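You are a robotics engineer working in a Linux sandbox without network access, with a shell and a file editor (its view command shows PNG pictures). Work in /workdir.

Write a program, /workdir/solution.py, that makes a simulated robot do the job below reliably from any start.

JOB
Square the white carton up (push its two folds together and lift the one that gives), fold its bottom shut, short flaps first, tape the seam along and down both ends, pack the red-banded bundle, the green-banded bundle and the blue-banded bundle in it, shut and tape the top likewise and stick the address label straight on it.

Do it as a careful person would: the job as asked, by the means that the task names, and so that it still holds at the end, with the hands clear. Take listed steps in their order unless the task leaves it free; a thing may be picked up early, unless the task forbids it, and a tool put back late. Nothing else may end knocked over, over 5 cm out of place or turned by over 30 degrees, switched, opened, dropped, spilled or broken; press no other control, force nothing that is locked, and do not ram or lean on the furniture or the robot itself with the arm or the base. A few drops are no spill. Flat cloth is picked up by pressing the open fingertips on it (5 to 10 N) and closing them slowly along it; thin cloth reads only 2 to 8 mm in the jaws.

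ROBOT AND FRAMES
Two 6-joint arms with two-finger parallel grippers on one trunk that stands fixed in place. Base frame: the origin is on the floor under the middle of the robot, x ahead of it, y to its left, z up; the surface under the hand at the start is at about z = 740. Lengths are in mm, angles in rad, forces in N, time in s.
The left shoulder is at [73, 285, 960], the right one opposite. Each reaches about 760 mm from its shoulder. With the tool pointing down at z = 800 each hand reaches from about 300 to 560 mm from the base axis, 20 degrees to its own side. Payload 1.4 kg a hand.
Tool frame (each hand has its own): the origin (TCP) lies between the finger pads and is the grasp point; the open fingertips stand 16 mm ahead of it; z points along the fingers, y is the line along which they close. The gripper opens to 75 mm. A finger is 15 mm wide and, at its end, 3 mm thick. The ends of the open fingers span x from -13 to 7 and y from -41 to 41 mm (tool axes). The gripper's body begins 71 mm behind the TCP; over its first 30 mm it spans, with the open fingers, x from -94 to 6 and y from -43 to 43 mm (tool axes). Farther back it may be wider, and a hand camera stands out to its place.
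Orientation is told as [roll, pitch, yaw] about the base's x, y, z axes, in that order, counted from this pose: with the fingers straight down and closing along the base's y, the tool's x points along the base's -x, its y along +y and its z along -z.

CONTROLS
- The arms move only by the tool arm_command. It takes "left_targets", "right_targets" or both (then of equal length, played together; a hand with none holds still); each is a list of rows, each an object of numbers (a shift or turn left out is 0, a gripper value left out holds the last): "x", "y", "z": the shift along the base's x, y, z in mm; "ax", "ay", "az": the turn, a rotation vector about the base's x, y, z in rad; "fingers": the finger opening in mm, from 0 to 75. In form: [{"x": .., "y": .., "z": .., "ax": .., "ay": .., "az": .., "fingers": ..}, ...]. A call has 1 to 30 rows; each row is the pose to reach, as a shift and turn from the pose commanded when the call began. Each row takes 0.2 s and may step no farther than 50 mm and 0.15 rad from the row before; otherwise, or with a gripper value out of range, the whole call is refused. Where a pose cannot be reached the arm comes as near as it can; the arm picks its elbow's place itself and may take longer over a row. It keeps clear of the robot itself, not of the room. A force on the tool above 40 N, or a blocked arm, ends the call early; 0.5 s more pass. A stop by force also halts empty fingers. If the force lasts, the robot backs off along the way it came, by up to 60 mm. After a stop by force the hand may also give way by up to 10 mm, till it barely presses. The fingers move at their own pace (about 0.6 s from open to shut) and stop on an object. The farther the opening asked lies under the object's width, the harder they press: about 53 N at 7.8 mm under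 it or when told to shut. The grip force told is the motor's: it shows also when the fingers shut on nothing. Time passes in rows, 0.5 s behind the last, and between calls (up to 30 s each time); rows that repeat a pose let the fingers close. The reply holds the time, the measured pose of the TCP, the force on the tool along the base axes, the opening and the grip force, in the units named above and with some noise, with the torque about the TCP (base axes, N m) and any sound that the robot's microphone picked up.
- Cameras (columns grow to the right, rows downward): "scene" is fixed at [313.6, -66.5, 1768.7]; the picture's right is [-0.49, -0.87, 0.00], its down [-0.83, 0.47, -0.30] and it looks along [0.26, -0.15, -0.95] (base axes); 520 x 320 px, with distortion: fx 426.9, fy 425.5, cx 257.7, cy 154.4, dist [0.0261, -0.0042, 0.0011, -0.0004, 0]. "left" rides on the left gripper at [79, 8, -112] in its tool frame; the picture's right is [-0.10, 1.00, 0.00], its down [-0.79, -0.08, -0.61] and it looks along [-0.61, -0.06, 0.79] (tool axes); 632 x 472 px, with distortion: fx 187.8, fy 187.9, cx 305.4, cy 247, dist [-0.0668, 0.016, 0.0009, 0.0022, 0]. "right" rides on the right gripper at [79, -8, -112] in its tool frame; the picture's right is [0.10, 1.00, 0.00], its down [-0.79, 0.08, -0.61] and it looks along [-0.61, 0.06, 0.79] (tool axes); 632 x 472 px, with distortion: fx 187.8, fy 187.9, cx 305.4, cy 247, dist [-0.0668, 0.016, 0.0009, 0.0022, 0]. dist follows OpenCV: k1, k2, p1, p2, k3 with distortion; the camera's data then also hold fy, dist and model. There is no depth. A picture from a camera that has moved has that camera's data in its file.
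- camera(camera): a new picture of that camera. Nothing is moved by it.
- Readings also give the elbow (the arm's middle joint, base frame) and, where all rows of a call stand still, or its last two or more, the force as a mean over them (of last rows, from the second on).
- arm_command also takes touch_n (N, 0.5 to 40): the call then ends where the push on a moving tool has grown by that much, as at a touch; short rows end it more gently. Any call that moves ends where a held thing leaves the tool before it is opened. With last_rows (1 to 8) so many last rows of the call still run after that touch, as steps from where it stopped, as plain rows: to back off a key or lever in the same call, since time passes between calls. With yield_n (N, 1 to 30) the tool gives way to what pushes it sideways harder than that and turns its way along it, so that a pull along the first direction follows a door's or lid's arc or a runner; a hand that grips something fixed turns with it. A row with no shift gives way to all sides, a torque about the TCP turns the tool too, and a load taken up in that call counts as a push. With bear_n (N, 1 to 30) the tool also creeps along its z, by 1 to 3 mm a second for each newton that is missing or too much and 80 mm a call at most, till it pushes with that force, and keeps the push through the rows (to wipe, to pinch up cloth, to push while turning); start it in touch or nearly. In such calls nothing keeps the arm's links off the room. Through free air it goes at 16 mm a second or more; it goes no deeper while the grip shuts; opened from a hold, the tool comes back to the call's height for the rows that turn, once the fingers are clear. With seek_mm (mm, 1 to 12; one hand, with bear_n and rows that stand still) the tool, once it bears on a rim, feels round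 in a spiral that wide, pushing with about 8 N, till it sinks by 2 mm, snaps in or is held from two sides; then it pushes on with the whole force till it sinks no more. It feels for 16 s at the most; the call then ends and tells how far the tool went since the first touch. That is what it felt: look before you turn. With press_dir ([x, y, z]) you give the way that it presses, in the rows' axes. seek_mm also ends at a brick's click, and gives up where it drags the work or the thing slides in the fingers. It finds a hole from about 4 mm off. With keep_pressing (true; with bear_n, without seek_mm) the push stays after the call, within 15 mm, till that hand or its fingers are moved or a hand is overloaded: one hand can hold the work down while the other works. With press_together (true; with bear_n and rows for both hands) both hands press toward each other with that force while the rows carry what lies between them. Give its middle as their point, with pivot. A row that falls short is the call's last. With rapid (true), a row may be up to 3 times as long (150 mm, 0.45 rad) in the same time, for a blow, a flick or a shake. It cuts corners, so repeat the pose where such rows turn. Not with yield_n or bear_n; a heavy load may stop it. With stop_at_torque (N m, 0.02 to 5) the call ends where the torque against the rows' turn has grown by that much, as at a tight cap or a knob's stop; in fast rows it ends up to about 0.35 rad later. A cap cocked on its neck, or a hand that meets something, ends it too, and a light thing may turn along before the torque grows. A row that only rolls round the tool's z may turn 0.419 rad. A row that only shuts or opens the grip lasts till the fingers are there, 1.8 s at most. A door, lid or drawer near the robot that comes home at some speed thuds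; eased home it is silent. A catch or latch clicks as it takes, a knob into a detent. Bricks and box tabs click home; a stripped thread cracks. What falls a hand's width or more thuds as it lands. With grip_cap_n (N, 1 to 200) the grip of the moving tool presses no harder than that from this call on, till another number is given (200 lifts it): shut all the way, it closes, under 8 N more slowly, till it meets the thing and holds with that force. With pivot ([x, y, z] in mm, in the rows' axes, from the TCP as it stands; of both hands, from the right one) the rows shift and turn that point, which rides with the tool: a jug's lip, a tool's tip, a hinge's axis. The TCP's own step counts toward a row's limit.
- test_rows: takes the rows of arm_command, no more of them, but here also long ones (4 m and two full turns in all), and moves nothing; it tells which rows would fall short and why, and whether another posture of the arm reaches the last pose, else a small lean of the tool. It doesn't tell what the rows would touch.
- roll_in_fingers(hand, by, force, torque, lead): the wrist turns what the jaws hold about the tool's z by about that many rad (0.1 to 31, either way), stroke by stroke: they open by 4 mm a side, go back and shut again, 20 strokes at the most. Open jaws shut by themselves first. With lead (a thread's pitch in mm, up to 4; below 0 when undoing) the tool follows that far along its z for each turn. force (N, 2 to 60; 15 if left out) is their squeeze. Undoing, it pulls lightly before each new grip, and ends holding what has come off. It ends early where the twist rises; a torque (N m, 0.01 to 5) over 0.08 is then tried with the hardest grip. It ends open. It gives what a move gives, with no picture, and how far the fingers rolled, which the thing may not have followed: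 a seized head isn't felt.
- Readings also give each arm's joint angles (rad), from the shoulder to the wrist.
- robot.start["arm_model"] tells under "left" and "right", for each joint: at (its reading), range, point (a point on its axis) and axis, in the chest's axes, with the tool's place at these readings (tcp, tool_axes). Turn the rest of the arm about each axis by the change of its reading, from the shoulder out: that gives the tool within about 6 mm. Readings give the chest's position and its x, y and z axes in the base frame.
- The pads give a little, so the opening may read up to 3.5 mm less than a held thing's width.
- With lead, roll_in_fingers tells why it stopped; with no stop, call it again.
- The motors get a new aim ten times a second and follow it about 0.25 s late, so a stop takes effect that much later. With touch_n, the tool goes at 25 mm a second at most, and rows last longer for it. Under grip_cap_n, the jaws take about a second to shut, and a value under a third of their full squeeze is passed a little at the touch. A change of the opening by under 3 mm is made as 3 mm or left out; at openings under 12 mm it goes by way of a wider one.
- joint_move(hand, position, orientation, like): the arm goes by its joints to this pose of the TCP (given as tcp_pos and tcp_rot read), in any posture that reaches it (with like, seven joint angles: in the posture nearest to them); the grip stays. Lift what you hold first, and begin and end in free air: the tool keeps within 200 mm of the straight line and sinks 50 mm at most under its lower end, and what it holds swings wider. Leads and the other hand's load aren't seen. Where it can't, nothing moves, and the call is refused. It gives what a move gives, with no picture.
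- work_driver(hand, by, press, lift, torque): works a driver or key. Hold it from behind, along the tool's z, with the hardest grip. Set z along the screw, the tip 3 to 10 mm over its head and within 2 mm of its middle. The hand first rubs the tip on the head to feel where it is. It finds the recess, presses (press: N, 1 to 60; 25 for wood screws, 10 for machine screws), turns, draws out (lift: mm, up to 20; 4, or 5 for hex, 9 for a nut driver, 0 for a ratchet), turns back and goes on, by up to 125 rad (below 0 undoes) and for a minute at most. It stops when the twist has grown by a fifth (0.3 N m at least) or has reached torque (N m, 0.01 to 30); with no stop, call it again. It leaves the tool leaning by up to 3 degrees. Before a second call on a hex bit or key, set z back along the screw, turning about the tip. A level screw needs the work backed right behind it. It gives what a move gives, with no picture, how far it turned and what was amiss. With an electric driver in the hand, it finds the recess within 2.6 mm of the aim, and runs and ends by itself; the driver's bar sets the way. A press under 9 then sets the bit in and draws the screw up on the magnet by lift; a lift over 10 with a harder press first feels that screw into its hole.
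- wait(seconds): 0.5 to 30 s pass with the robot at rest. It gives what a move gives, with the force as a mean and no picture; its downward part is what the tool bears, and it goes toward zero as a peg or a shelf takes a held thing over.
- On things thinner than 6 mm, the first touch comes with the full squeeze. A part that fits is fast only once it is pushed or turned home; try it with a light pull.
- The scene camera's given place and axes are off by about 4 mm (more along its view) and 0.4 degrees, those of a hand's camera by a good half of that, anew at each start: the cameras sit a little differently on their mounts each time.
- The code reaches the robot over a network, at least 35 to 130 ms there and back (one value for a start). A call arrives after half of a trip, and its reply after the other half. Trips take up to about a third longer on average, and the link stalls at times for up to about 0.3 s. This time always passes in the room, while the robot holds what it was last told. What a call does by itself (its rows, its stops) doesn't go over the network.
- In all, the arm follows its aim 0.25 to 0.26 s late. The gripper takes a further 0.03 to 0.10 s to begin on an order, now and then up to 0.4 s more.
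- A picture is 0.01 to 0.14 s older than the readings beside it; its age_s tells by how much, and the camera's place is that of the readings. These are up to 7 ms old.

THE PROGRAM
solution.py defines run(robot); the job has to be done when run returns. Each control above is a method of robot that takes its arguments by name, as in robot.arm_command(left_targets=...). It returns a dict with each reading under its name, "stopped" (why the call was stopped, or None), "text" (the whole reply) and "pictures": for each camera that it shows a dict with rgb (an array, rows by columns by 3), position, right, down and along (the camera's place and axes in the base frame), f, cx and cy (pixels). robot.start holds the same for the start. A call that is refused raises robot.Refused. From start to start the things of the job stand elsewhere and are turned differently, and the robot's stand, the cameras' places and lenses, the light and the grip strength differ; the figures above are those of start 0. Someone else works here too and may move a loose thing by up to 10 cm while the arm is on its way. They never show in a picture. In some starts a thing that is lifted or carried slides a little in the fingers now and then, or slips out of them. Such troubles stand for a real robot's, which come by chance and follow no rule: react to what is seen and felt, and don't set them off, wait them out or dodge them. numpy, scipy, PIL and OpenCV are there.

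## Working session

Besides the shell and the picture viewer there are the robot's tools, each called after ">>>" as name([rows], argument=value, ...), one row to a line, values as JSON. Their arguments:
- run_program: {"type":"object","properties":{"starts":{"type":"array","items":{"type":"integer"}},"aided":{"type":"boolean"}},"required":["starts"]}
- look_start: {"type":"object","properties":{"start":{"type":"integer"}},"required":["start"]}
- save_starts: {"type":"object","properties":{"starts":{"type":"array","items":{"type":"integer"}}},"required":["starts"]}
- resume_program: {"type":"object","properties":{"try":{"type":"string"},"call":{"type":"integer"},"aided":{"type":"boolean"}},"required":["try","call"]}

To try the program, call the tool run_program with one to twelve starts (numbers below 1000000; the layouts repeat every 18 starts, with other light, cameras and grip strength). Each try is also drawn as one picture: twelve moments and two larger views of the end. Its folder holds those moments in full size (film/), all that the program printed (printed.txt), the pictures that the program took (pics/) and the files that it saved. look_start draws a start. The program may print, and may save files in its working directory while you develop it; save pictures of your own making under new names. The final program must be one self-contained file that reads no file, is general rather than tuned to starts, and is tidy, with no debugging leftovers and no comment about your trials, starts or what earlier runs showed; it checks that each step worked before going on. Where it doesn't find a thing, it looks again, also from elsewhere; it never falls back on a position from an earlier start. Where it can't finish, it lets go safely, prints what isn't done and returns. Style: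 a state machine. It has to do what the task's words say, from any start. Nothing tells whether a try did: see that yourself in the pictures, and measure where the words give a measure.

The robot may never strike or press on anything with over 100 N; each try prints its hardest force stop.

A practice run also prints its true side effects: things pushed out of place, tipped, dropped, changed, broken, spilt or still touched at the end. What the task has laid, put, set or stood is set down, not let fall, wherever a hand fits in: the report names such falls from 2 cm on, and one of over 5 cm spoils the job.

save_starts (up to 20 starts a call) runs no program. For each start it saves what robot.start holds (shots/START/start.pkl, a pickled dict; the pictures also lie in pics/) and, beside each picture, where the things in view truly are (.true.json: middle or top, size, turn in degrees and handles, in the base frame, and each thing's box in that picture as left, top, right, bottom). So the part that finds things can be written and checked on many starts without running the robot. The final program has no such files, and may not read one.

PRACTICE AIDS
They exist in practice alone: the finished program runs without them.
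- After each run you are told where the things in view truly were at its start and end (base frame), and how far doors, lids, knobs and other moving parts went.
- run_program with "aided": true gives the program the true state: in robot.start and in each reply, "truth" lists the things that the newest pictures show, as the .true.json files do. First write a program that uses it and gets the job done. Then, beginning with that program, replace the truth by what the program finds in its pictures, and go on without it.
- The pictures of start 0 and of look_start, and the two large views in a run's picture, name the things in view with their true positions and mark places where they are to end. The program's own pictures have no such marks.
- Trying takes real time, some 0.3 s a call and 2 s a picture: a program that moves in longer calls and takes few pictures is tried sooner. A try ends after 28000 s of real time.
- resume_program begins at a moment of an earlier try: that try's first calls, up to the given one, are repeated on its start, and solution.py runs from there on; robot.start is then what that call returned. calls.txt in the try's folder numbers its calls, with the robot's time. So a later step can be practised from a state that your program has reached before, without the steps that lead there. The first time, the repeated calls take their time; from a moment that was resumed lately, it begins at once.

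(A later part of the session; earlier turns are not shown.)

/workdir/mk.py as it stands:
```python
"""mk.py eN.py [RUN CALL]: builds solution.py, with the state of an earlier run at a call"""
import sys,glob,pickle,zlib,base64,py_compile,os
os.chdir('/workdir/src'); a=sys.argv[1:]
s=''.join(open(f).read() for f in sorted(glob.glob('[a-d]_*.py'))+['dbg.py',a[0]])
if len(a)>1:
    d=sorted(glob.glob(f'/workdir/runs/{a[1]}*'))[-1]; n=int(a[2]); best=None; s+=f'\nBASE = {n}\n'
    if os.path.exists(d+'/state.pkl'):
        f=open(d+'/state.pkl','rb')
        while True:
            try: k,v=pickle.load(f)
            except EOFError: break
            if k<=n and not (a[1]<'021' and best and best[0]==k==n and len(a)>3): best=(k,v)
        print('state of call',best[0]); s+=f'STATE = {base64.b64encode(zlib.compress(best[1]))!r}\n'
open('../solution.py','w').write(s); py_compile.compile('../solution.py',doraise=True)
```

```bash
cd /workdir; ls; ls src runs | head -80; cat mk.sh; cat p2.sh; wc -l src/*.py
```

```text
__pycache__
an
dev
dry.py
kin0.py
lg.py
mk.py
mk.sh
p2.sh
pics
pr.sh
runs
shots
show.py
solution.py
src
start0
v
runs:
002_start1
003_start9
004_start14
005_start7
006_start7
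007_start1
008_start17
009_start1
010_start1
011_start1
011_start11
011_start25
011_start7
012_start1
013_start1
014_start1
015_start1
016_start1
017_start1
018_start1
019_start1
020_start1
021_start1
022_start1
023_start1
024_start1
025_start1

src:
a_core.py
b_body.py
c_see.py
dbg.py
e10.py
e11.py
e12.py
e13.py
e14.py
e15.py
e16.py
e17.py
e18.py
e19.py
e7.py
e8.py
e9.py
off.py
#!/bin/bash
python3 /workdir/mk.py "$@"
#!/bin/bash
d=$(ls -d /workdir/runs/* | tail -1); sed 's/ C:\[[^]]*\] yaw [-0-9.]* tilt 0//; s/ [A-Z][bt]=-\?0\b//g; s/ RW=[^ ]*//; s/\[ */[/g; s/  */ /g' $d/printed.txt | cut -c1-${1:-200}
  254 src/a_core.py
  218 src/b_body.py
  168 src/c_see.py
  115 src/dbg.py
   11 src/e10.py
   34 src/e11.py
   34 src/e12.py
   23 src/e13.py
   17 src/e14.py
   24 src/e15.py
   13 src/e16.py
   19 src/e17.py
   16 src/e18.py
   27 src/e19.py
   34 src/e7.py
   21 src/e8.py
   27 src/e9.py
   18 src/off.py
 1073 total
```

```bash
cd /workdir; cat src/a_core.py
```

```text
import math

import cv2
import numpy as np
from scipy.ndimage import map_coordinates
from scipy.spatial.transform import Rotation

X, Y, Z = np.eye(3)
TABLE = 740.0
DEG = math.pi / 180


class Failed(Exception):
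    """A step could not be done."""


# ---------------------------------------------------------------- geometry

def norm(v):
    return np.linalg.norm(v, axis=-1)


def unit(v):
    v = np.asarray(v, float)
    return v / norm(v)[..., None]


def turn(v):
    """Rotation matrix of a rotation vector (or of an array of them)."""
    return Rotation.from_rotvec(np.asarray(v, float)).as_matrix()


def turn_of(R):
    return Rotation.from_matrix(R).as_rotvec()


def about(axis, angle):
    """Rotation matrices about one unit axis."""
    K = np.array([[0, -axis[2], axis[1]], [axis[2], 0, -axis[0]], [-axis[1], axis[0], 0]], float)
    angle = np.asarray(angle, float)[..., None, None]
    return np.eye(3) + np.sin(angle) * K + (1 - np.cos(angle)) * (K @ K)


def wrap(angle):
    return (angle + math.pi) % (2 * math.pi) - math.pi


def axes(z, x=None, y=None):
    """Rotation matrix with this z axis and, as nearly as can be, this x or y axis."""
    z = unit(z)
    if x is None:
        x = np.cross(y, z)
    x = unit(x - z * np.dot(x, z))
    return np.column_stack([x, np.cross(z, x), z])


class Pose:
    """A rigid placement; p and R may carry leading array dimensions."""

    def __init__(self, p=(0, 0, 0), R=np.eye(3)):
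        self.p, self.R = np.array(p, float), np.array(R, float)

    def __matmul__(self, other):
        return Pose(self.p + (self.R @ other.p[..., None])[..., 0], self.R @ other.R)

    def __add__(self, shift):
        return Pose(self.p + shift, self.R)

    def __getitem__(self, index):
        return Pose(self.p[index], self.R[index])

    def inverse(self):
        back = np.swapaxes(self.R, -1, -2)
        return Pose(-(back @ self.p[..., None])[..., 0], back)

    def at(self, points):
        """Points of this frame in the outer frame."""
        points = np.asarray(points, float)
        if points.ndim == 1:
            return self.R @ points + self.p
        return points @ np.swapaxes(self.R, -1, -2) + self.p[..., None, :]

    def local(self, points):
        return (np.asarray(points, float) - self.p) @ self.R

    def nudged(self, change):
        """Shifted by change[:3] and turned by change[3:] (degrees), both in its own axes."""
        return self @ Pose(change[:3], turn(np.asarray(change[3:6]) * DEG))

    def toward(self, other, part):
        return Pose(self.p + part * (other.p - self.p), turn(part * turn_of(other.R @ self.R.T)) @ self.R)

    def gap(self, other):
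        return norm(other.p - self.p), norm(turn_of(other.R @ self.R.T))


def flat_pose(x, y, yaw, z=TABLE):
    return Pose([x, y, z], about(Z, yaw))


def yaw_of(pose):
    return math.atan2(pose.R[1, 0], pose.R[0, 0])


class Block:
    """An oriented box that the arms keep clear of."""

    def __init__(self, pose, size):
        self.pose, self.half = pose, np.asarray(size, float) / 2

    def distance(self, points):
        d = np.abs(self.pose.local(points)) - self.half
        return norm(np.maximum(d, 0)) + np.minimum(d.max(-1), 0)


def block(pose, low, high):
    low, high = np.array(low, float), np.array(high, float)
    return Block(pose @ Pose((low + high) / 2), high - low)


def solve(residual, x, prior, scale, rounds=5):
    """Robust least squares. prior holds the spread allowed to each unknown around its first value."""
    x = np.array(x, float)
    first, prior = x.copy(), np.asarray(prior, float)
    for k in range(rounds):
        r = residual(x)
        if k % 3 == 0:
            J = np.array([(residual(x + 0.01 * e) - r) / 0.01 for e in np.eye(len(x))]).T
        width = scale * max(1.0, 2.0 ** (rounds - 3 - k))
        weight = 1 / (width ** 2 + r ** 2)
        H = J.T @ (J * weight[:, None]) + np.diag(prior ** -2.0)
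        x -= np.linalg.solve(H, J.T @ (weight * r) + (x - first) / prior ** 2)
    return x, np.sqrt(np.diag(np.linalg.inv(H)))


# ---------------------------------------------------------------- arm model

LOW = np.array([-2.583, -1.536, 0.035, -1.536, 0.035, -2.059])
HIGH = np.array([3.019, 2.059, 3.054, 1.536, 3.107, 2.059])
STIFFNESS = np.array([80, 80, 80, 10, 10, 10.0])               # N m per rad, of the joint servos
FLEX = np.array([0.08, 0.08, 0.03, 0.35, 0.35, 0.35]) * DEG    # rad per N m, unseen by the encoders
PLAY = np.array([0, 0, 0, 0.13, 0.13, 0]) * DEG
UPPER_ARM, FOREARM, ELBOW_BEND = 264.0, math.hypot(245, 60), math.atan2(60, 245)
WRIST_TO_TOOL = np.array([44.0, 0, 166.3])
TIP = np.array([0, 0, 16.0])
READ_UPRIGHT = np.diag([-1.0, 1.0, -1.0])


def hand_balls(opening):
    """The gripper and its camera as balls (x, y, z, radius) in the tool frame."""
    balls = []
    for side in (1, -1):
        for z, xs, r in ((14, (-6, 4), 2), (5, (-13, -4, 4), 3), (-7, (-22, -9, 3), 4.5), (-21, (-32, -15, 1), 7),
                         (-37, (-46, -24, -2), 10), (-58, (-80, -55, -30, -5), 14)):
            balls += [(x, side * (opening / 2 + r), z, r) for x in xs]
        balls += [(x, side * 26, -86, 19) for x in (-77, -44, -11)]
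    balls += [(x, 0, -86, 19) for x in (-77, -11)] + [(-44, 0, z, 35) for z in (-120, -155, -190)]
    balls += [(10, 0, -125, 14), (40, 0, -125, 14), (82, -9, -120, 24), (82, 9, -120, 24)]
    return np.array(balls, float)


class Arm:
    """One arm: its kinematics, what was last read from it, and how far these readings are off."""

    def __init__(self, name):
        self.name, self.side = name, 1 if name == 'left' else -1
        self.base = np.array([60.0, 300.0 * self.side, 960.0])
        self.tool_axes = np.array([[1.0, 0, 0], [0, 0, -self.side], [0, self.side, 0]])
        self.errors = np.zeros(15)      # joint zeros (deg), base shift (mm), camera mount (mm, deg)
        self.load = np.zeros((0, 4))    # what the hand holds, as balls in the tool frame
        self.fingers = 75.0
        self.trim = np.zeros(6)
        self.q = self.read = self.sent = self.aim = self.force = self.opening = self.squeeze = None

    def chain(self, q):
        """Tool pose, joint places and joint axes for joint angles (or an array of them)."""
        q = np.asarray(q, float)
        R0 = about(Z, -self.side * q[..., 0])
        R1, R2, R3 = (R0 @ about(Y, q[..., 1:k].sum(-1)) for k in (2, 3, 4))
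        R4 = R3 @ about(-self.side * X, q[..., 4])
        R = R4 @ about(Y, q[..., 5]) @ self.tool_axes
        shoulder = self.base + 20 * R0[..., 0]
        elbow = shoulder + UPPER_ARM * R1[..., 2]
        wrist = elbow + R2 @ np.array([-60.0, 0, 245])
        cross = wrist + 74 * R3[..., 2]
        places = np.stack([shoulder - 20 * R0[..., 0], shoulder, elbow, wrist, cross, cross], -2)
        ways = np.stack([-self.side * R0[..., 2], R0[..., 1], R0[..., 1], R0[..., 1],
                         -self.side * R3[..., 0], R4[..., 1]], -2)
        return Pose(cross + R @ WRIST_TO_TOOL, R), places, ways

    def tool(self, q):
        return self.chain(q)[0]

    def joints(self, pose):
        """Joint angles for a tool pose (or an array of them), and their least room to a limit."""
        d = pose.p - pose.R @ WRIST_TO_TOOL - self.base
        heading = np.arctan2(d[..., 1], d[..., 0])
        R = about(Z, -heading) @ pose.R
        q4 = np.arccos(np.clip(-self.side * R[..., 1, 2], -1, 1))
        pitch = np.arctan2(R[..., 0, 2], R[..., 2, 2])
        roll = about(-self.side * X, -q4) @ about(Y, -pitch) @ R @ self.tool_axes.T
        out = np.hypot(d[..., 0], d[..., 1]) - 20 - 74 * np.sin(pitch)
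        up = d[..., 2] - 74 * np.cos(pitch)
        c = (out ** 2 + up ** 2 - UPPER_ARM ** 2 - FOREARM ** 2) / (2 * UPPER_ARM * FOREARM)
        bend = np.arccos(np.clip(c, -1, 1))
        q1 = np.arctan2(out, up) - np.arctan2(FOREARM * np.sin(bend), UPPER_ARM + FOREARM * np.cos(bend))
        q2 = bend + ELBOW_BEND
        q = np.stack([-self.side * heading, q1, q2, wrap(pitch - q1 - q2), q4,
                      np.arctan2(roll[..., 0, 2], roll[..., 0, 0])], -1)
        room = np.minimum(np.minimum(q - LOW, HIGH - q).min(-1), bend - 0.25 - 3 * np.maximum(c - 1, 0))
        return q, room

    def torques(self, q, force, point, moment=(0, 0, 0)):
        """Joint torques (N m) that a force at a point of the tool and a moment (N mm) give."""
        tool, places, ways = self.chain(q)
        return (ways * (np.cross(tool.at(point) - places, force) + moment)).sum(-1) / 1000

    def sag(self, q, outside=0.0):
        """How far the links bend beyond the encoders, under their weight and outside torques."""
        tool, places, ways = self.chain(q)
        masses = ((1.24, (places[1] + places[2]) / 2), (0.85, (places[2] + places[3]) / 2),
                  (0.46, 0.3 * places[3] + 0.7 * places[4]), (0.35, tool.at([-44, 0, -160])),
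                  (0.6, tool.at([-35, 0, -90])))
        torque = np.zeros(6) + outside
        for k, (mass, centre) in enumerate(masses):
            torque[:k + 2] += (ways * np.cross(centre - places, -9.81e-3 * mass * Z)).sum(-1)[:k + 2]
        return FLEX * torque + PLAY * np.tanh(torque / 0.05)

    def bent(self):
        """The joints as read, with the bending that the present load gives."""
        strain = self.q - self.joints(self.sent)[0]
        strain -= np.clip(strain, -0.7 * DEG, 0.7 * DEG)
        return self.q + self.sag(self.q, strain * STIFFNESS)

    def true_pose(self, bent=None, errors=None):
        bent = self.bent() if bent is None else bent
        errors = self.errors if errors is None else errors
        return self.tool(bent + errors[:6] * DEG) + errors[6:9]

    def reach(self, pose):
        """The readings at which the tool truly stands at this pose, and their room to the limits."""
        q, room = self.joints(pose + -self.errors[6:9])
        q = q - self.errors[:6] * DEG
        return q, np.minimum(room, np.minimum(q - LOW, HIGH - q).min(-1))

    def balls(self, q, opening=None, load=None):
        """Centres and radii of balls that fill the arm and its load, for readings q."""
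        tool, places, _ = self.chain(np.asarray(q) + self.errors[:6] * DEG)
        hand = np.vstack([hand_balls(self.fingers if opening is None else opening),
                          self.load if load is None else load])
        links = [places[..., a, :] * (1 - t) + places[..., a + 1, :] * t
                 for a, t in ((1, 0.45), (1, 0.7), (1, 1), (2, 0.25), (2, 0.5), (2, 0.75), (2, 1), (3, 0.6))]
        centres = np.concatenate([np.stack(links, -2), tool.at(hand[:, :3])], -2) + self.errors[6:9]
        return centres, np.r_[42, 42, 52, 48, 44, 40, 42, 40, hand[:, 3]]
```

```bash
cd /workdir; cat src/b_body.py
```

```text
# ---------------------------------------------------------------- moving

SHELF = block(Pose(), (-130, -390, 835), (145, 390, 900))
ROW_MM, ROW_RAD = 46.0, 0.135
NEAR_TIP = np.clip(20 + 0.3 * hand_balls(0)[:, 2], 0, None)     # room that the fingers need not keep at work


class Step:
    """Where the tool is to be, the force that it is to exert at a point of it, and the opening."""

    def __init__(self, pose, push=None, fingers=None, point=TIP, moment=(0, 0, 0)):
        self.pose, self.push, self.fingers, self.point, self.moment = pose, push, fingers, point, moment


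class Body:
    """Both arms, moved in terms of where the tools truly are."""

    def __init__(self, robot):
        self.robot = robot
        self.left, self.right = Arm('left'), Arm('right')
        self.arms = (self.left, self.right)
        self.things = {'shelf': SHELF}
        self.random = np.random.default_rng(1)
        self.note(robot.start)
        for arm in self.arms:
            arm.fingers = min(arm.opening, 75.0)
            self.rebase(arm)

    def other(self, arm):
        return self.right if arm is self.left else self.left

    def note(self, reply):
        for arm in self.arms:
            if arm.name + '_tcp_pos' in reply:
                R = Rotation.from_euler('xyz', reply[arm.name + '_tcp_rot']).as_matrix() @ READ_UPRIGHT
                arm.read = Pose(reply[arm.name + '_tcp_pos'], R)
                arm.q = arm.joints(arm.read)[0]
                arm.force = np.array(reply[arm.name + '_contact_force'], float)
                arm.opening, arm.squeeze = reply[arm.name + '_opening'], reply[arm.name + '_grasp_force']
        return reply

    def rebase(self, arm):
        """Takes the pose as read for the commanded one, as the robot does after a stop."""
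        arm.sent, arm.trim = arm.read, np.zeros(6)
        arm.aim = Step(arm.true_pose())

    def command(self, arm, step):
        """The joint command that brings about a step."""
        q, room = arm.reach(step.pose)
        if room < -0.03:
            raise Failed(f'the {arm.name} arm cannot reach {np.round(step.pose.p)}')
        torque = np.zeros(6) if step.push is None else arm.torques(q, step.push, step.point, step.moment)
        return q - arm.sag(q, -torque) + torque / STIFFNESS + arm.trim

    def play(self, paths, **options):
        """Sends rows of (joint command, opening), 30 to a call. Gives the reason of a stop, or None."""
        count = max(len(path) for path in paths.values())
        for first in range(0, count, 30):
            targets, last = {}, {}
            for arm, path in paths.items():
                rows = []
                for k in range(first, min(count, first + 30)):
                    q, fingers = path[min(k, len(path) - 1)]
                    last[arm] = pose = arm.tool(np.clip(q, LOW, HIGH))
                    values = np.r_[pose.p - arm.sent.p, turn_of(pose.R @ arm.sent.R.T)]
                    rows.append(dict(zip(('x', 'y', 'z', 'ax', 'ay', 'az'), map(float, values))))
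                    if fingers is not None:
                        rows[-1]['fingers'] = arm.fingers = float(fingers)
                targets[arm.name + '_targets'] = rows
            reply = self.note(self.robot.arm_command(**targets, **options))
            stopped = reply['stopped'] or next((key for key in reply if 'out of reach' in key), None)
            for arm in paths:
                arm.sent = last[arm]
                if stopped:
                    self.rebase(arm)
            if stopped:
                return stopped
        return None

    def follow(self, steps, speed=120.0, **options):
        """Takes one or both tools along straight lines through their steps, in time with each other."""
        paths = {arm: [] for arm in steps}
        before = {arm: (arm.aim.pose, arm.joints(arm.sent)[0]) for arm in steps}
        for k in range(max(map(len, steps.values()))):
            legs, count = {}, 1
            for arm, own in steps.items():
                step = own[min(k, len(own) - 1)]
                (start, q0), q1 = before[arm], self.command(arm, step)
                legs[arm] = (start, step, q0 - arm.reach(start)[0], q1 - arm.reach(step.pose)[0])
                for mm, rad in (start.gap(step.pose), arm.tool(q0).gap(arm.tool(q1))):
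                    count = max(count, math.ceil(max(mm, 200 * rad) / min(0.2 * speed, 40)),
                                math.ceil(rad / 0.12))
                before[arm] = (step.pose, q1)
            for arm, (start, step, extra0, extra1) in legs.items():
                for part in np.arange(1, count + 1) / count:
                    q = arm.reach(start.toward(step.pose, part))[0]
                    paths[arm].append((q + extra0 + part * (extra1 - extra0), step.fingers))
        for arm, own in steps.items():
            arm.aim = own[-1]
        return self.play(paths, **options)

    def move(self, arm, pose, fingers=None, push=None, point=TIP, speed=120.0, **options):
        return self.follow({arm: [Step(pose, push, fingers, point)]}, speed, **options)

    def shift(self, arm, by, **options):
        return self.move(arm, arm.aim.pose + by, **options)

    def grip(self, arm, fingers, **options):
        """Opens or shuts the fingers where they are, and gives the opening reached."""
        self.play({arm: [(arm.joints(arm.sent)[0], fingers)] * 2}, **options)
        return arm.opening

    def settle(self, arm, within=0.8, tries=3):
        """Works off what joint friction leaves between the aim and the tool, in free air."""
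        for _ in range(tries):
            now = arm.true_pose()
            if norm(now.at(TIP) - arm.aim.pose.at(TIP)) < within:
                break
            arm.trim = np.clip(arm.trim + arm.reach(arm.aim.pose)[0] - arm.reach(now)[0], -0.04, 0.04)
            self.follow({arm: [arm.aim]})

    # ------------------------------------------------------------ finding a way

    def clearance(self, arm, q, opening=None, load=None, ignore=(), other_q=None, touching=False):
        """The least distance of the arm at readings q from the table, the things and the other arm."""
        centres, radii = arm.balls(q, opening, load)
        if touching:
            radii[8:8 + len(NEAR_TIP)] -= NEAR_TIP
        least = (centres[..., 2] - radii).min(-1) - TABLE
        for name, thing in self.things.items():
            if not name.startswith(tuple(ignore)):
                part = slice(3, None) if thing is SHELF else slice(None)
                least = np.minimum(least, (thing.distance(centres[..., part, :]) - radii[part]).min(-1))
        if 'arm' not in ignore:
            other = self.other(arm)
            spots, sizes = other.balls(other.q if other_q is None else other_q)
            d = (centres ** 2).sum(-1)[..., None] + (spots ** 2).sum(-1) - 2 * centres @ spots.T
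            least = np.minimum(least, (np.sqrt(np.maximum(d, 0)) - sizes - radii[:, None]).min((-1, -2)) - 12)
        own = norm(centres[..., 8:, None, :] - centres[..., None, :5, :]) - radii[8:, None] - radii[:5]
        return np.minimum(least, own.min((-1, -2)) + 20)

    def rate(self, arm, poses, **options):
        """Scores an array of poses by their room to the joint limits and to things; below 0 is unfit."""
        q, room = arm.reach(poses)
        score = np.minimum(room / 0.15, 1)
        fit = room > 0
        if fit.any():
            parts = np.array_split(q[fit], fit.sum() // 300 + 1)
            free = np.concatenate([self.clearance(arm, part, **options) for part in parts])
            score[fit] = np.minimum(score[fit], free / 20)
        return score

    def way(self, arm, goal, margin, ignore):
        """Corners of a free path in joint space from the arm's aim to the goal."""
        start = arm.reach(arm.aim.pose)[0]
        ends = np.array([start, goal])
        at_ends = np.minimum(self.clearance(arm, ends, ignore=ignore) - 1, margin)
        lever = np.array([550, 550, 420, 260, 190, 120])

        def free(a, b):
            q = np.linspace(a, b, int(np.abs(b - a) @ lever / 14) + 2)
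            away = norm((q[:, None] - ends) * lever)
            need = np.minimum(margin, (at_ends + 0.12 * away).min(-1))
            return all((self.clearance(arm, q[k::4], ignore=ignore) >= need[k::4]).all()
                       for k in range(min(4, len(q))))

        if free(start, goal):
            return [start, goal]
        trees = [[(start, None)], [(goal, None)]]
        for k in range(1500):
            spread = 0.25 + k / 500
            target = np.clip(start + self.random.random() * (goal - start) + self.random.normal(0, spread, 6),
                             LOW + 0.05, HIGH - 0.05)
            joined = []
            for tree in (trees if k % 2 else trees[::-1]):
                near = int(norm((np.array([node[0] for node in tree]) - target) * lever).argmin())
                if not joined:
                    target = tree[near][0] + (target - tree[near][0]) * min(
                        1.0, 160 / norm((target - tree[near][0]) * lever))
                if not free(tree[near][0], target):
                    break
                tree.append((target, near))
                joined.append(tree)
            if len(joined) == 2:
                halves = []
                for tree in trees:
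                    index, half = len(tree) - 1, []
                    while index is not None:
                        half.append(tree[index][0])
                        index = tree[index][1]
                    halves.append(half)
                path = halves[0][::-1] + halves[1][1:]
                for _ in range(40):
                    i, j = sorted(self.random.integers(0, len(path) - 1, 2))
                    a, b = (path[n] + self.random.random() * (path[n + 1] - path[n]) for n in (i, j))
                    if i < j and free(a, b):
                        path[i + 1:j + 1] = [a, b]
                return path
        raise Failed(f'no free way for the {arm.name} arm')

    def travel(self, arm, pose, fingers=None, margin=18.0, ignore=(), pace=1.0):
        """Goes to a pose through free air, around whatever is known to be in the way."""
        goal, room = arm.reach(pose)
        if room < -0.01:
            raise Failed(f'the {arm.name} arm cannot reach {np.round(pose.p)}')
        corners = self.way(arm, goal, margin, ignore)
        dense = np.vstack([np.linspace(a, b, int(np.abs(b - a).max() / 0.004) + 2)
                           for a, b in zip(corners, corners[1:])])
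        tools = arm.tool(dense)
        angles = norm(turn_of(tools.R[1:] @ np.swapaxes(tools.R[:-1], -1, -2)))
        rows = np.r_[0, np.cumsum(np.maximum(norm(np.diff(tools.p, axis=0)) / ROW_MM, angles / ROW_RAD))] / pace
        marks = np.linspace(0, rows[-1], math.ceil(rows[-1]) + 1)
        marks = np.r_[marks[min(1, len(marks) - 1)] / 2, marks[1:-1], max(rows[-1] - 0.2, 0), rows[-1]]
        arm.trim, arm.aim = np.zeros(6), Step(pose)
        path = [dense[min(np.searchsorted(rows, mark), len(dense) - 1)] for mark in np.sort(marks)]
        return self.play({arm: [(q - arm.sag(q), fingers) for q in path]})
```

```bash
cd /workdir; cat src/c_see.py; cat src/dbg.py; cat src/e19.py
```

```text
# ---------------------------------------------------------------- seeing

class Shot:
    """A picture from a hand's camera, with the state of both arms when it was taken."""

    def __init__(self, body, arm, picture):
        self.arm, self.bent, self.rgb = arm, arm.bent(), picture['rgb']
        self.lens = (picture['f'], picture['fy'], picture['cx'], picture['cy'], *picture['dist'][:4])
        given = Pose(picture['position'], axes(picture['along'], x=np.array(picture['right'])))
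        self.mount = arm.read.inverse() @ given
        self.arms = {one: (one.q.copy(), one.opening, one.load) for one in body.arms}

    def camera(self, errors=None):
        errors = self.arm.errors if errors is None else errors
        return (self.arm.true_pose(self.bent, errors) @ self.mount).nudged(errors[9:])

    def project(self, points, camera=None):
        """Pixels of points; those behind or beside the camera come out far outside the picture."""
        fx, fy, cx, cy, k1, k2, p1, p2 = self.lens
        local = (camera or self.camera()).local(points)
        depth = np.maximum(local[..., 2], 0.2 * norm(local) + 1e-6)
        u, v = local[..., 0] / depth, local[..., 1] / depth
        r2 = u * u + v * v
        gain = 1 + k1 * r2 + k2 * r2 * r2 + 1e4 * (depth > local[..., 2])
        return np.stack([fx * (u * gain + 2 * p1 * u * v + p2 * (r2 + 2 * u * u)) + cx,
                         fy * (v * gain + p1 * (r2 + 2 * v * v) + 2 * p2 * u * v) + cy], -1)

    def inside(self, pixels, border=4):
        size = np.array(self.rgb.shape[1::-1])
        return ((pixels > border) & (pixels < size - 1 - border)).all(-1)

    def sees(self, points, blocks=(), slack=0.0):
        """Which points lie in the picture with neither the robot nor one of the blocks in front."""
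        camera = self.camera()
        seen = self.inside(self.project(points, camera))
        rays = points[seen] - camera.p
        length = norm(rays)
        rays = rays / length[:, None]
        free = np.ones(len(rays), bool)
        for arm, (q, opening, load) in self.arms.items():
            centres, radii = arm.balls(q, opening, load)
            centres = centres - camera.p
            keep = norm(centres) > radii + 30
            centres, radii = centres[keep], radii[keep] + (5 if arm is self.arm else 7 + slack)
            along = rays @ centres.T
            across = (centres ** 2).sum(-1) - along ** 2
            free &= ~((across < radii ** 2) & (along > 0) & (along < length[:, None] + radii)).any(-1)
        for thing in (SHELF, *blocks):
            origin, way = thing.pose.local(camera.p), rays @ thing.pose.R + 1e-9
            a, b = (-thing.half - origin) / way, (thing.half - origin) / way
            enter, leave = np.minimum(a, b).max(-1), np.maximum(a, b).min(-1)
            free &= ~((enter < leave) & (leave > 0) & (enter < length - 4))
        seen[seen] = free
        return seen


def sample(image, pixels):
    return map_coordinates(image, [pixels[..., 1], pixels[..., 0]], order=1, mode='nearest')


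def blurred(image, sigma):
    return cv2.GaussianBlur(image.astype(np.float32), (0, 0), sigma)


class Outline:
    """Points on the edges of bright faces, each with the way along its edge and the way out of its face."""

    def __init__(self, edges, spacing=5.0, trim=5.0):
        points, along, out, index = [], [], [], []
        for k, (a, b, outward) in enumerate(edges):
            a, b = np.array(a, float), np.array(b, float)
            length = norm(b - a)
            for t in np.linspace(trim, length - trim, max(2, int(length / spacing))):
                points.append(a + (b - a) * t / length)
                along.append((b - a) / length)
                out.append(outward)
                index.append(k)
        self.points, self.along, self.out, self.index = map(np.array, (points, along, out, index))

    def pixels(self, shot, pose, camera):
        """Where the points show, and the outward normals of their edges in the picture."""
        at, ahead, beside = (shot.project(pose.at(self.points + d), camera) for d in (0, self.along, self.out))
        normal = unit((ahead - at)[:, ::-1] * [1, -1] + 1e-9)
        return at, normal * np.sign(((beside - at) * normal).sum(-1))[:, None]


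def find_edges(image, at, normal, radius, least):
    """The steepest fall of the image along each normal, within a radius: places, and which were found."""
    steps = np.arange(-radius, radius + 0.01, 0.25)
    line = at[:, None] + steps[:, None] * normal[:, None]
    fall = sample(image, line - 0.75 * normal[:, None]) - sample(image, line + 0.75 * normal[:, None])
    peak, top = fall.argmax(1), fall.max(1)
    weight = np.clip(fall - 0.7 * top[:, None], 0, None) * (np.abs(steps - steps[peak][:, None]) < 2)
    offset = (weight * steps).sum(1) / (weight.sum(1) + 1e-9)
    return at + offset[:, None] * normal, (top > least) & (peak > 0) & (peak < len(steps) - 1)


def whiteness(shot):
    return shot.rgb.min(-1)


def sight_line(shot, outline, pose):
    """Lays an outline on a picture whose camera may be some degrees off; gives the edge points found."""
    camera, coarse, fine = shot.camera(), blurred(whiteness(shot), 2.0), blurred(whiteness(shot), 0.6)
    seen = shot.sees(pose.at(outline.points), slack=15)

    def contrast(change):
        at, normal = outline.pixels(shot, pose, camera.nudged(change))
        fall = np.clip(sample(coarse, at - 3 * normal) - sample(coarse, at + 3 * normal), -20, 60)
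        return fall[seen & shot.inside(at)].sum()

    tilts = np.arange(-7.2, 7.3, 1.2)
    change = np.array(max(((0, 0, 0, a, b, c) for a in tilts for b in tilts for c in (-5, -2.5, 0, 2.5, 5)),
                          key=contrast))
    for radius in (8, 5, 3, 2):
        at, normal = outline.pixels(shot, pose, camera.nudged(change))
        found, good = find_edges(fine, at, normal, radius, 14)
        good &= seen & shot.inside(at)
        if good.sum() < 40:
            return None
        points, found, normal = pose.at(outline.points[good]), found[good], normal[good]

        def misfit(x):
            return ((shot.project(points, camera.nudged(x)) - found) * normal).sum(-1)

        change = solve(misfit, change, [15] * 3 + [3] * 3, max(0.4, radius / 6), 4)[0]
    if np.median(np.abs(misfit(change))) > 0.5 or good.sum() < 0.5 * seen.sum():
        return None
    return outline.points[good], found, normal


def calibrate(sightings, pose):
    """Finds the errors of the arms, and the pose of the flat carton, from its outline in many pictures."""
    arms = list({shot.arm: None for shot, _ in sightings})

    def placed(x):
        return pose.nudged([x[0], x[1], 0, 0, 0, x[2]])

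    def misfit(x):
        parts = []
        for shot, (points, found, normal) in sightings:
            first = 3 + 15 * arms.index(shot.arm)
            camera = shot.camera(x[first:first + 15])
            parts.append(((shot.project(placed(x).at(points[::2]), camera) - found[::2]) * normal[::2]).sum(-1))
        return np.concatenate(parts)

    spread = [1.5] * 6 + [6, 4, 2] + [2.5] * 3 + [0.2] * 3
    x = np.zeros(3 + 15 * len(arms))
    x = solve(misfit, x, np.array([40, 40, 8] + spread * len(arms)) / 1.5, 0.4, 9)[0]
    for k, arm in enumerate(arms):
        arm.errors = x[3 + 15 * k:18 + 15 * k]
    return placed(x), np.median(np.abs(misfit(x)))


def flat_outline():
    """The upper faces of the flat carton's flaps; x runs from its left fold to the right, y to its top."""
    def height(x):
        return 6.3 + 5.2 * min(x + 185, 150) / 150

    edges = []
    for side in (1, -1):
        for x0, x1, end in ((-183, -38, 123.5), (-32.4, 183, 127.2)):
            edges += [((x0, side * end, height(x0)), (x1, side * end, height(x1)), side * Y),
                      ((x0, side * 51, height(x0)), (x0, side * end, height(x0)), -X),
                      ((x1, side * 51, height(x1)), (x1, side * end, height(x1)), X)]
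    return Outline(edges)


import pickle, time
np.set_printoptions(precision=1, suppress=True, linewidth=200)
TRUTH = {}
_note = Body.note
def note(self, reply):
    self.reply = reply
    self.calls = getattr(self, 'calls', -1) + 1
    with open('log.pkl', 'ab') as f: pickle.dump({k: v for k, v in reply.items() if k not in ('pictures', 'arm_model')}, f)
    for t in reply.get('truth') or []: TRUTH[t['name']] = t
    if reply.get('stopped'): print("STOP", BASE + self.calls, reply['stopped'][:150])
    for k in reply:
        if 'out of reach' in k: print("SHORT", BASE + self.calls, k[:5], reply[k])
    if reply.get('sound') or 'sound' in reply.get('text', ''): print("SOUND", BASE + self.calls, [l for l in reply['text'].split('\n') if 'sound' in l])
    return _note(self, reply)
Body.note = note
def snap(b, arm, name=None):
    if arm == 'scene':
        pic = b.note(b.robot.camera(camera='scene'))['pictures']['scene']
        cv2.imwrite(name + '.png', pic['rgb'][..., ::-1]); return
    s = Shot(b, arm, b.note(b.robot.camera(camera=arm.name))['pictures'][arm.name])
    if name:
        cv2.imwrite(name + '.png', s.rgb[..., ::-1]); keep(s, name, b)
    return s
def keep(s, name, b):
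    pickle.dump(dict(arm=s.arm.name, bent=s.bent, rgb=s.rgb, lens=s.lens, mount=(s.mount.p, s.mount.R), arms={a.name: v for a, v in s.arms.items()},
                     errors={a.name: a.errors for a in b.arms}, truth=b.reply.get('truth')), open(name + '.pkl', 'wb'))
def tr(b, keys=('carton',)):
    out = []
    for t in b.reply.get('truth') or []:
        n = t['name']
        if not any(k in n for k in keys) or 'leaflet' in n: continue
        s = ''.join(w[0] for w in n.replace('white carton', '').split()).upper() or 'C'
        if 'flap' in n: s = n.split()[2][0].upper() + n.split()[3][0]
        if 'now' in t: out.append(f"{s}={t['now']:.0f}" + (f"@{[int(x) for x in t['pivot']]}".replace(' ', '') if 'wall' in n else ''))
        elif 'inside' not in n: out.append(f"{s}:{[int(x) for x in t.get('centre', t.get('top'))]} yaw {t.get('yaw')} tilt {t.get('tilt')}")
    return ' '.join(sorted(out))
def st(b, arm, F=None, tag='', keys=('carton',), point=TIP):
    F = F or Pose(); p = arm.true_pose()
    print(f"[{BASE + b.calls}]{tag} {arm.name[0]} {F.local(p.at(point))} off{(p.at(point) - arm.aim.pose.at(point)) @ F.R} F{-arm.force @ F.R} o{arm.opening:.0f}", tr(b, keys))
def true_flat():
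    lw, bw = TRUTH['white carton left wall'], TRUTH['white carton back wall']
    x = unit((np.array(bw['pivot']) - lw['pivot']) * [1, 1, 0]); c = np.array(bw['pivot']) - 185.3 * x
    return flat_pose(c[0], c[1], math.atan2(x[1], x[0]))
def true_things(b):
    for n, t in TRUTH.items():
        if 'size' in t and 'centre' in t and 'carton inside' not in n:
            size = list(t['size']); c = np.array(t['centre'])
            if 'label' in n: size = [130, 170, 150]; c[2] = 740
            b.things[n] = Block(Pose(c, about(Z, t['yaw'] * DEG)), size)
def tip_pose(F, tip, z, x=None, y=None):
    R = F.R @ axes(np.array(z, float), x=None if x is None else np.array(x, float), y=None if y is None else np.array(y, float))
    return Pose(F.at(tip) - R @ TIP, R)
def start1(b):
    b.right.errors = np.array([0.88, -0.78, 0.09, -0.8, 0.99, 2.87, -1.74, 1.15, -0.88, -2.78, 0.1, -2.47, -0.21, -0.18, -0.07])
    b.left.errors = np.array([-0.31, -1.2, 1.45, 0.33, 0.23, -4.14, 1.8, -1.2, -1.83, -1.26, 0.16, 1.21, 0.04, -0.01, 0.1])
    for a in b.arms: b.rebase(a)
    T = flat_pose(627, 207, math.atan2(-0.702, -0.712))
    b.things['wall'] = block(T, (-200, -2000, -800), (0, 2000, 2000))
    true_things(b)
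    return T
def look_flat(b, arm, C, name=None):
    s = snap(b, arm, name); m = sight_line(s, flat_outline(), C)
    if m is None: print('no sight'); return C
    x = solve(lambda x: ((s.project(C.nudged(x).at(m[0])) - m[1]) * m[2]).sum(-1), np.zeros(6), [20, 20, 1.5, .3, .3, 5], 0.5, 6)[0]
    print('seen', x); return C.nudged(x)
def best(b, arm, poses, cost=0, **kw):
    P = Pose([p.p for p in poses], [p.R for p in poses]); r = b.rate(arm, P, touching=True, **kw); i = int((r - cost).argmax())
    print('best', arm.name, i, 'of', len(poses), 'rate %.2f' % r[i]); return poses[i]
def why(b, arm, pose, **kw):
    q, room = arm.reach(pose); out = {'room': round(float(room), 2)}
    names = list(b.things) + ['arm']
    for n in names:
        c = float(b.clearance(arm, q, ignore=tuple(m for m in names if m != n), touching=True, **kw))
        base = float(b.clearance(arm, q, ignore=tuple(names), touching=True, **kw))
        if c < base - 1e-6 and c < 20: out[n] = round(c)
    out['base'] = round(base); print('why', arm.name, out, np.round(q, 2))
import base64, zlib
BASE, STATE = 0, None
def plain(o, top=False):
    if isinstance(o, Arm) and not top: return ('@arm', o.name)
    if isinstance(o, (Body, np.random.Generator)) and not top: return ('@body',)
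    if o is SHELF: return ('@shelf',)
    if type(o).__name__ in globals() and hasattr(o, '__dict__') and isinstance(globals()[type(o).__name__], type):
        return ('@', type(o).__name__, {k: plain(v) for k, v in o.__dict__.items() if k not in ('robot', 'reply', 'random', 'rgb')})
    if isinstance(o, dict): return ('@d', [(plain(k), plain(v)) for k, v in o.items()])
    if isinstance(o, list): return [plain(v) for v in o]
    if isinstance(o, tuple): return ('@t', [plain(v) for v in o])
    return o
def unplain(o, b):
    if isinstance(o, list): return [unplain(v, b) for v in o]
    if not isinstance(o, tuple): return o
    if o[0] == '@arm': return getattr(b, o[1])
    if o[0] == '@body': return b
    if o[0] == '@shelf': return SHELF
    if o[0] == '@t': return tuple(unplain(v, b) for v in o[1])
    if o[0] == '@d': return {unplain(k, b): unplain(v, b) for k, v in o[1]}
    c = globals()[o[1]]; x = c.__new__(c); x.__dict__.update({k: unplain(v, b) for k, v in o[2].items()}); return x
MEMO = {}
def dump(b, after=True):
    if after: b._kept = [plain(a, True) for a in b.arms]
    arms = [plain(a, True) for a in b.arms]
    for a, k in zip(arms, getattr(b, '_kept', arms)): a[2].update({n: k[2][n] for n in ('aim', 'sent', 'trim')})
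    with open('state.pkl', 'ab') as f:
        pickle.dump((BASE + b.calls, pickle.dumps(dict(arms=arms, things=plain(b.things), memo=plain(MEMO), truth=TRUTH))), f)
def restore(b):
    s = pickle.loads(zlib.decompress(base64.b64decode(STATE)))
    for a, d in zip(b.arms, s['arms']): a.__dict__.update(unplain(d, b).__dict__)
    b.things = unplain(s['things'], b); MEMO.update(unplain(s['memo'], b)); TRUTH.update({**s['truth'], **TRUTH}); dump(b)
def _wrap(f):
    def g(self, *a, **k):
        dump(self, False); r = f(self, *a, **k); dump(self); return r
    return g
Body.play = _wrap(Body.play)
def run(robot):
    b = Body(robot); T = start1(b); L, R = b.left, b.right
    b.travel(L, L.tool([0.3, 0.2, 1.6, 0.9, 1.57, 0])); snap(b, L)
    C = true_flat(); true_things(b)
    b.things['carton'] = block(C, (-185, -127, 0), (185, 127, 12))
    PR = best(b, R, [tip_pose(C, (-5, 10, 11), (0, 0, -1), y=sg * X) for sg in (1, -1)], opening=75, ignore=('carton',))
    b.travel(R, PR + 40 * Z, 75); b.move(R, PR, speed=50); b.move(R, PR, push=-8 * Z, speed=50)
    G = flat_pose(462, -190, -105 * DEG); P2 = G @ C.inverse() @ PR; d = unit(P2.p - PR.p)
    b.move(R, P2, push=-8 * Z + 2 * d, speed=60); b.move(R, R.true_pose()); b.shift(R, 60 * Z); snap(b, L)
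    C = true_flat(); true_things(b); x, y = C.R[:, 0], C.R[:, 1]; print(C.p, yaw_of(C) / DEG); b.things['carton'] = block(C, (-185, -127, 0), (185, 127, 12))
    t = math.tan(30 * DEG)
    PL = best(b, L, [tip_pose(C, (-187.6, 0, 1.5), (t, 0, -1), y=sg * X) for sg in (1, -1)], opening=0, ignore=('carton',)); why(b, L, PL, opening=0)
    PR = best(b, R, [tip_pose(C, (189.6, 0, 3), (0, 0, -1), y=sg * X) for sg in (1, -1)], opening=0, ignore=('carton',)); why(b, R, PR, opening=0)
    b.travel(R, PR + 12 * x + 25 * Z, 0); b.travel(L, PL + -12 * x + 25 * Z, 0)
    CL = look_flat(b, L, C, 'l0'); CR = look_flat(b, R, C, 'r0'); PL = CL @ C.inverse() @ PL; PR = CR @ C.inverse() @ PR
    MEMO.update(C=C, CL=CL, CR=CR, PL=PL, PR=PR)
    b.follow({L: [Step(PL + -6 * x + 2 * Z)], R: [Step(PR + 8 * x)]}, 40)
    b.move(L, PL + -4 * x, push=-2 * Z, speed=20); st(b, L, CL, 'down')
    b.move(R, PR + -6 * x, push=-1 * x, speed=20); st(b, R, CR, 'in')
    squeeze(b)
def squeeze(b):
    L, R = b.left, b.right; CL, CR = MEMO['CL'], MEMO['CR']; x = CL.R[:, 0]
    PL, PR = L.true_pose(), R.true_pose()
    for F, up in ((5, 0), (10, 0), (10, 3), (10, 6), (14, 6), (14, 12), (18, 12)):
        b.follow({L: [Step(PL, F * x - 2 * Z)], R: [Step(PR + up * Z, -F * x + 0.5 * Z)]}, 30); st(b, L, CL, f'{F},{up}', keys=()); st(b, R, CR); print(TRUTH['white carton left wall']['now'])
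        if TRUTH['white carton left wall']['now'] > 8: break
    snap(b, L, 'l1'); snap(b, R, 'r1'); print(' ' * 2500)
```

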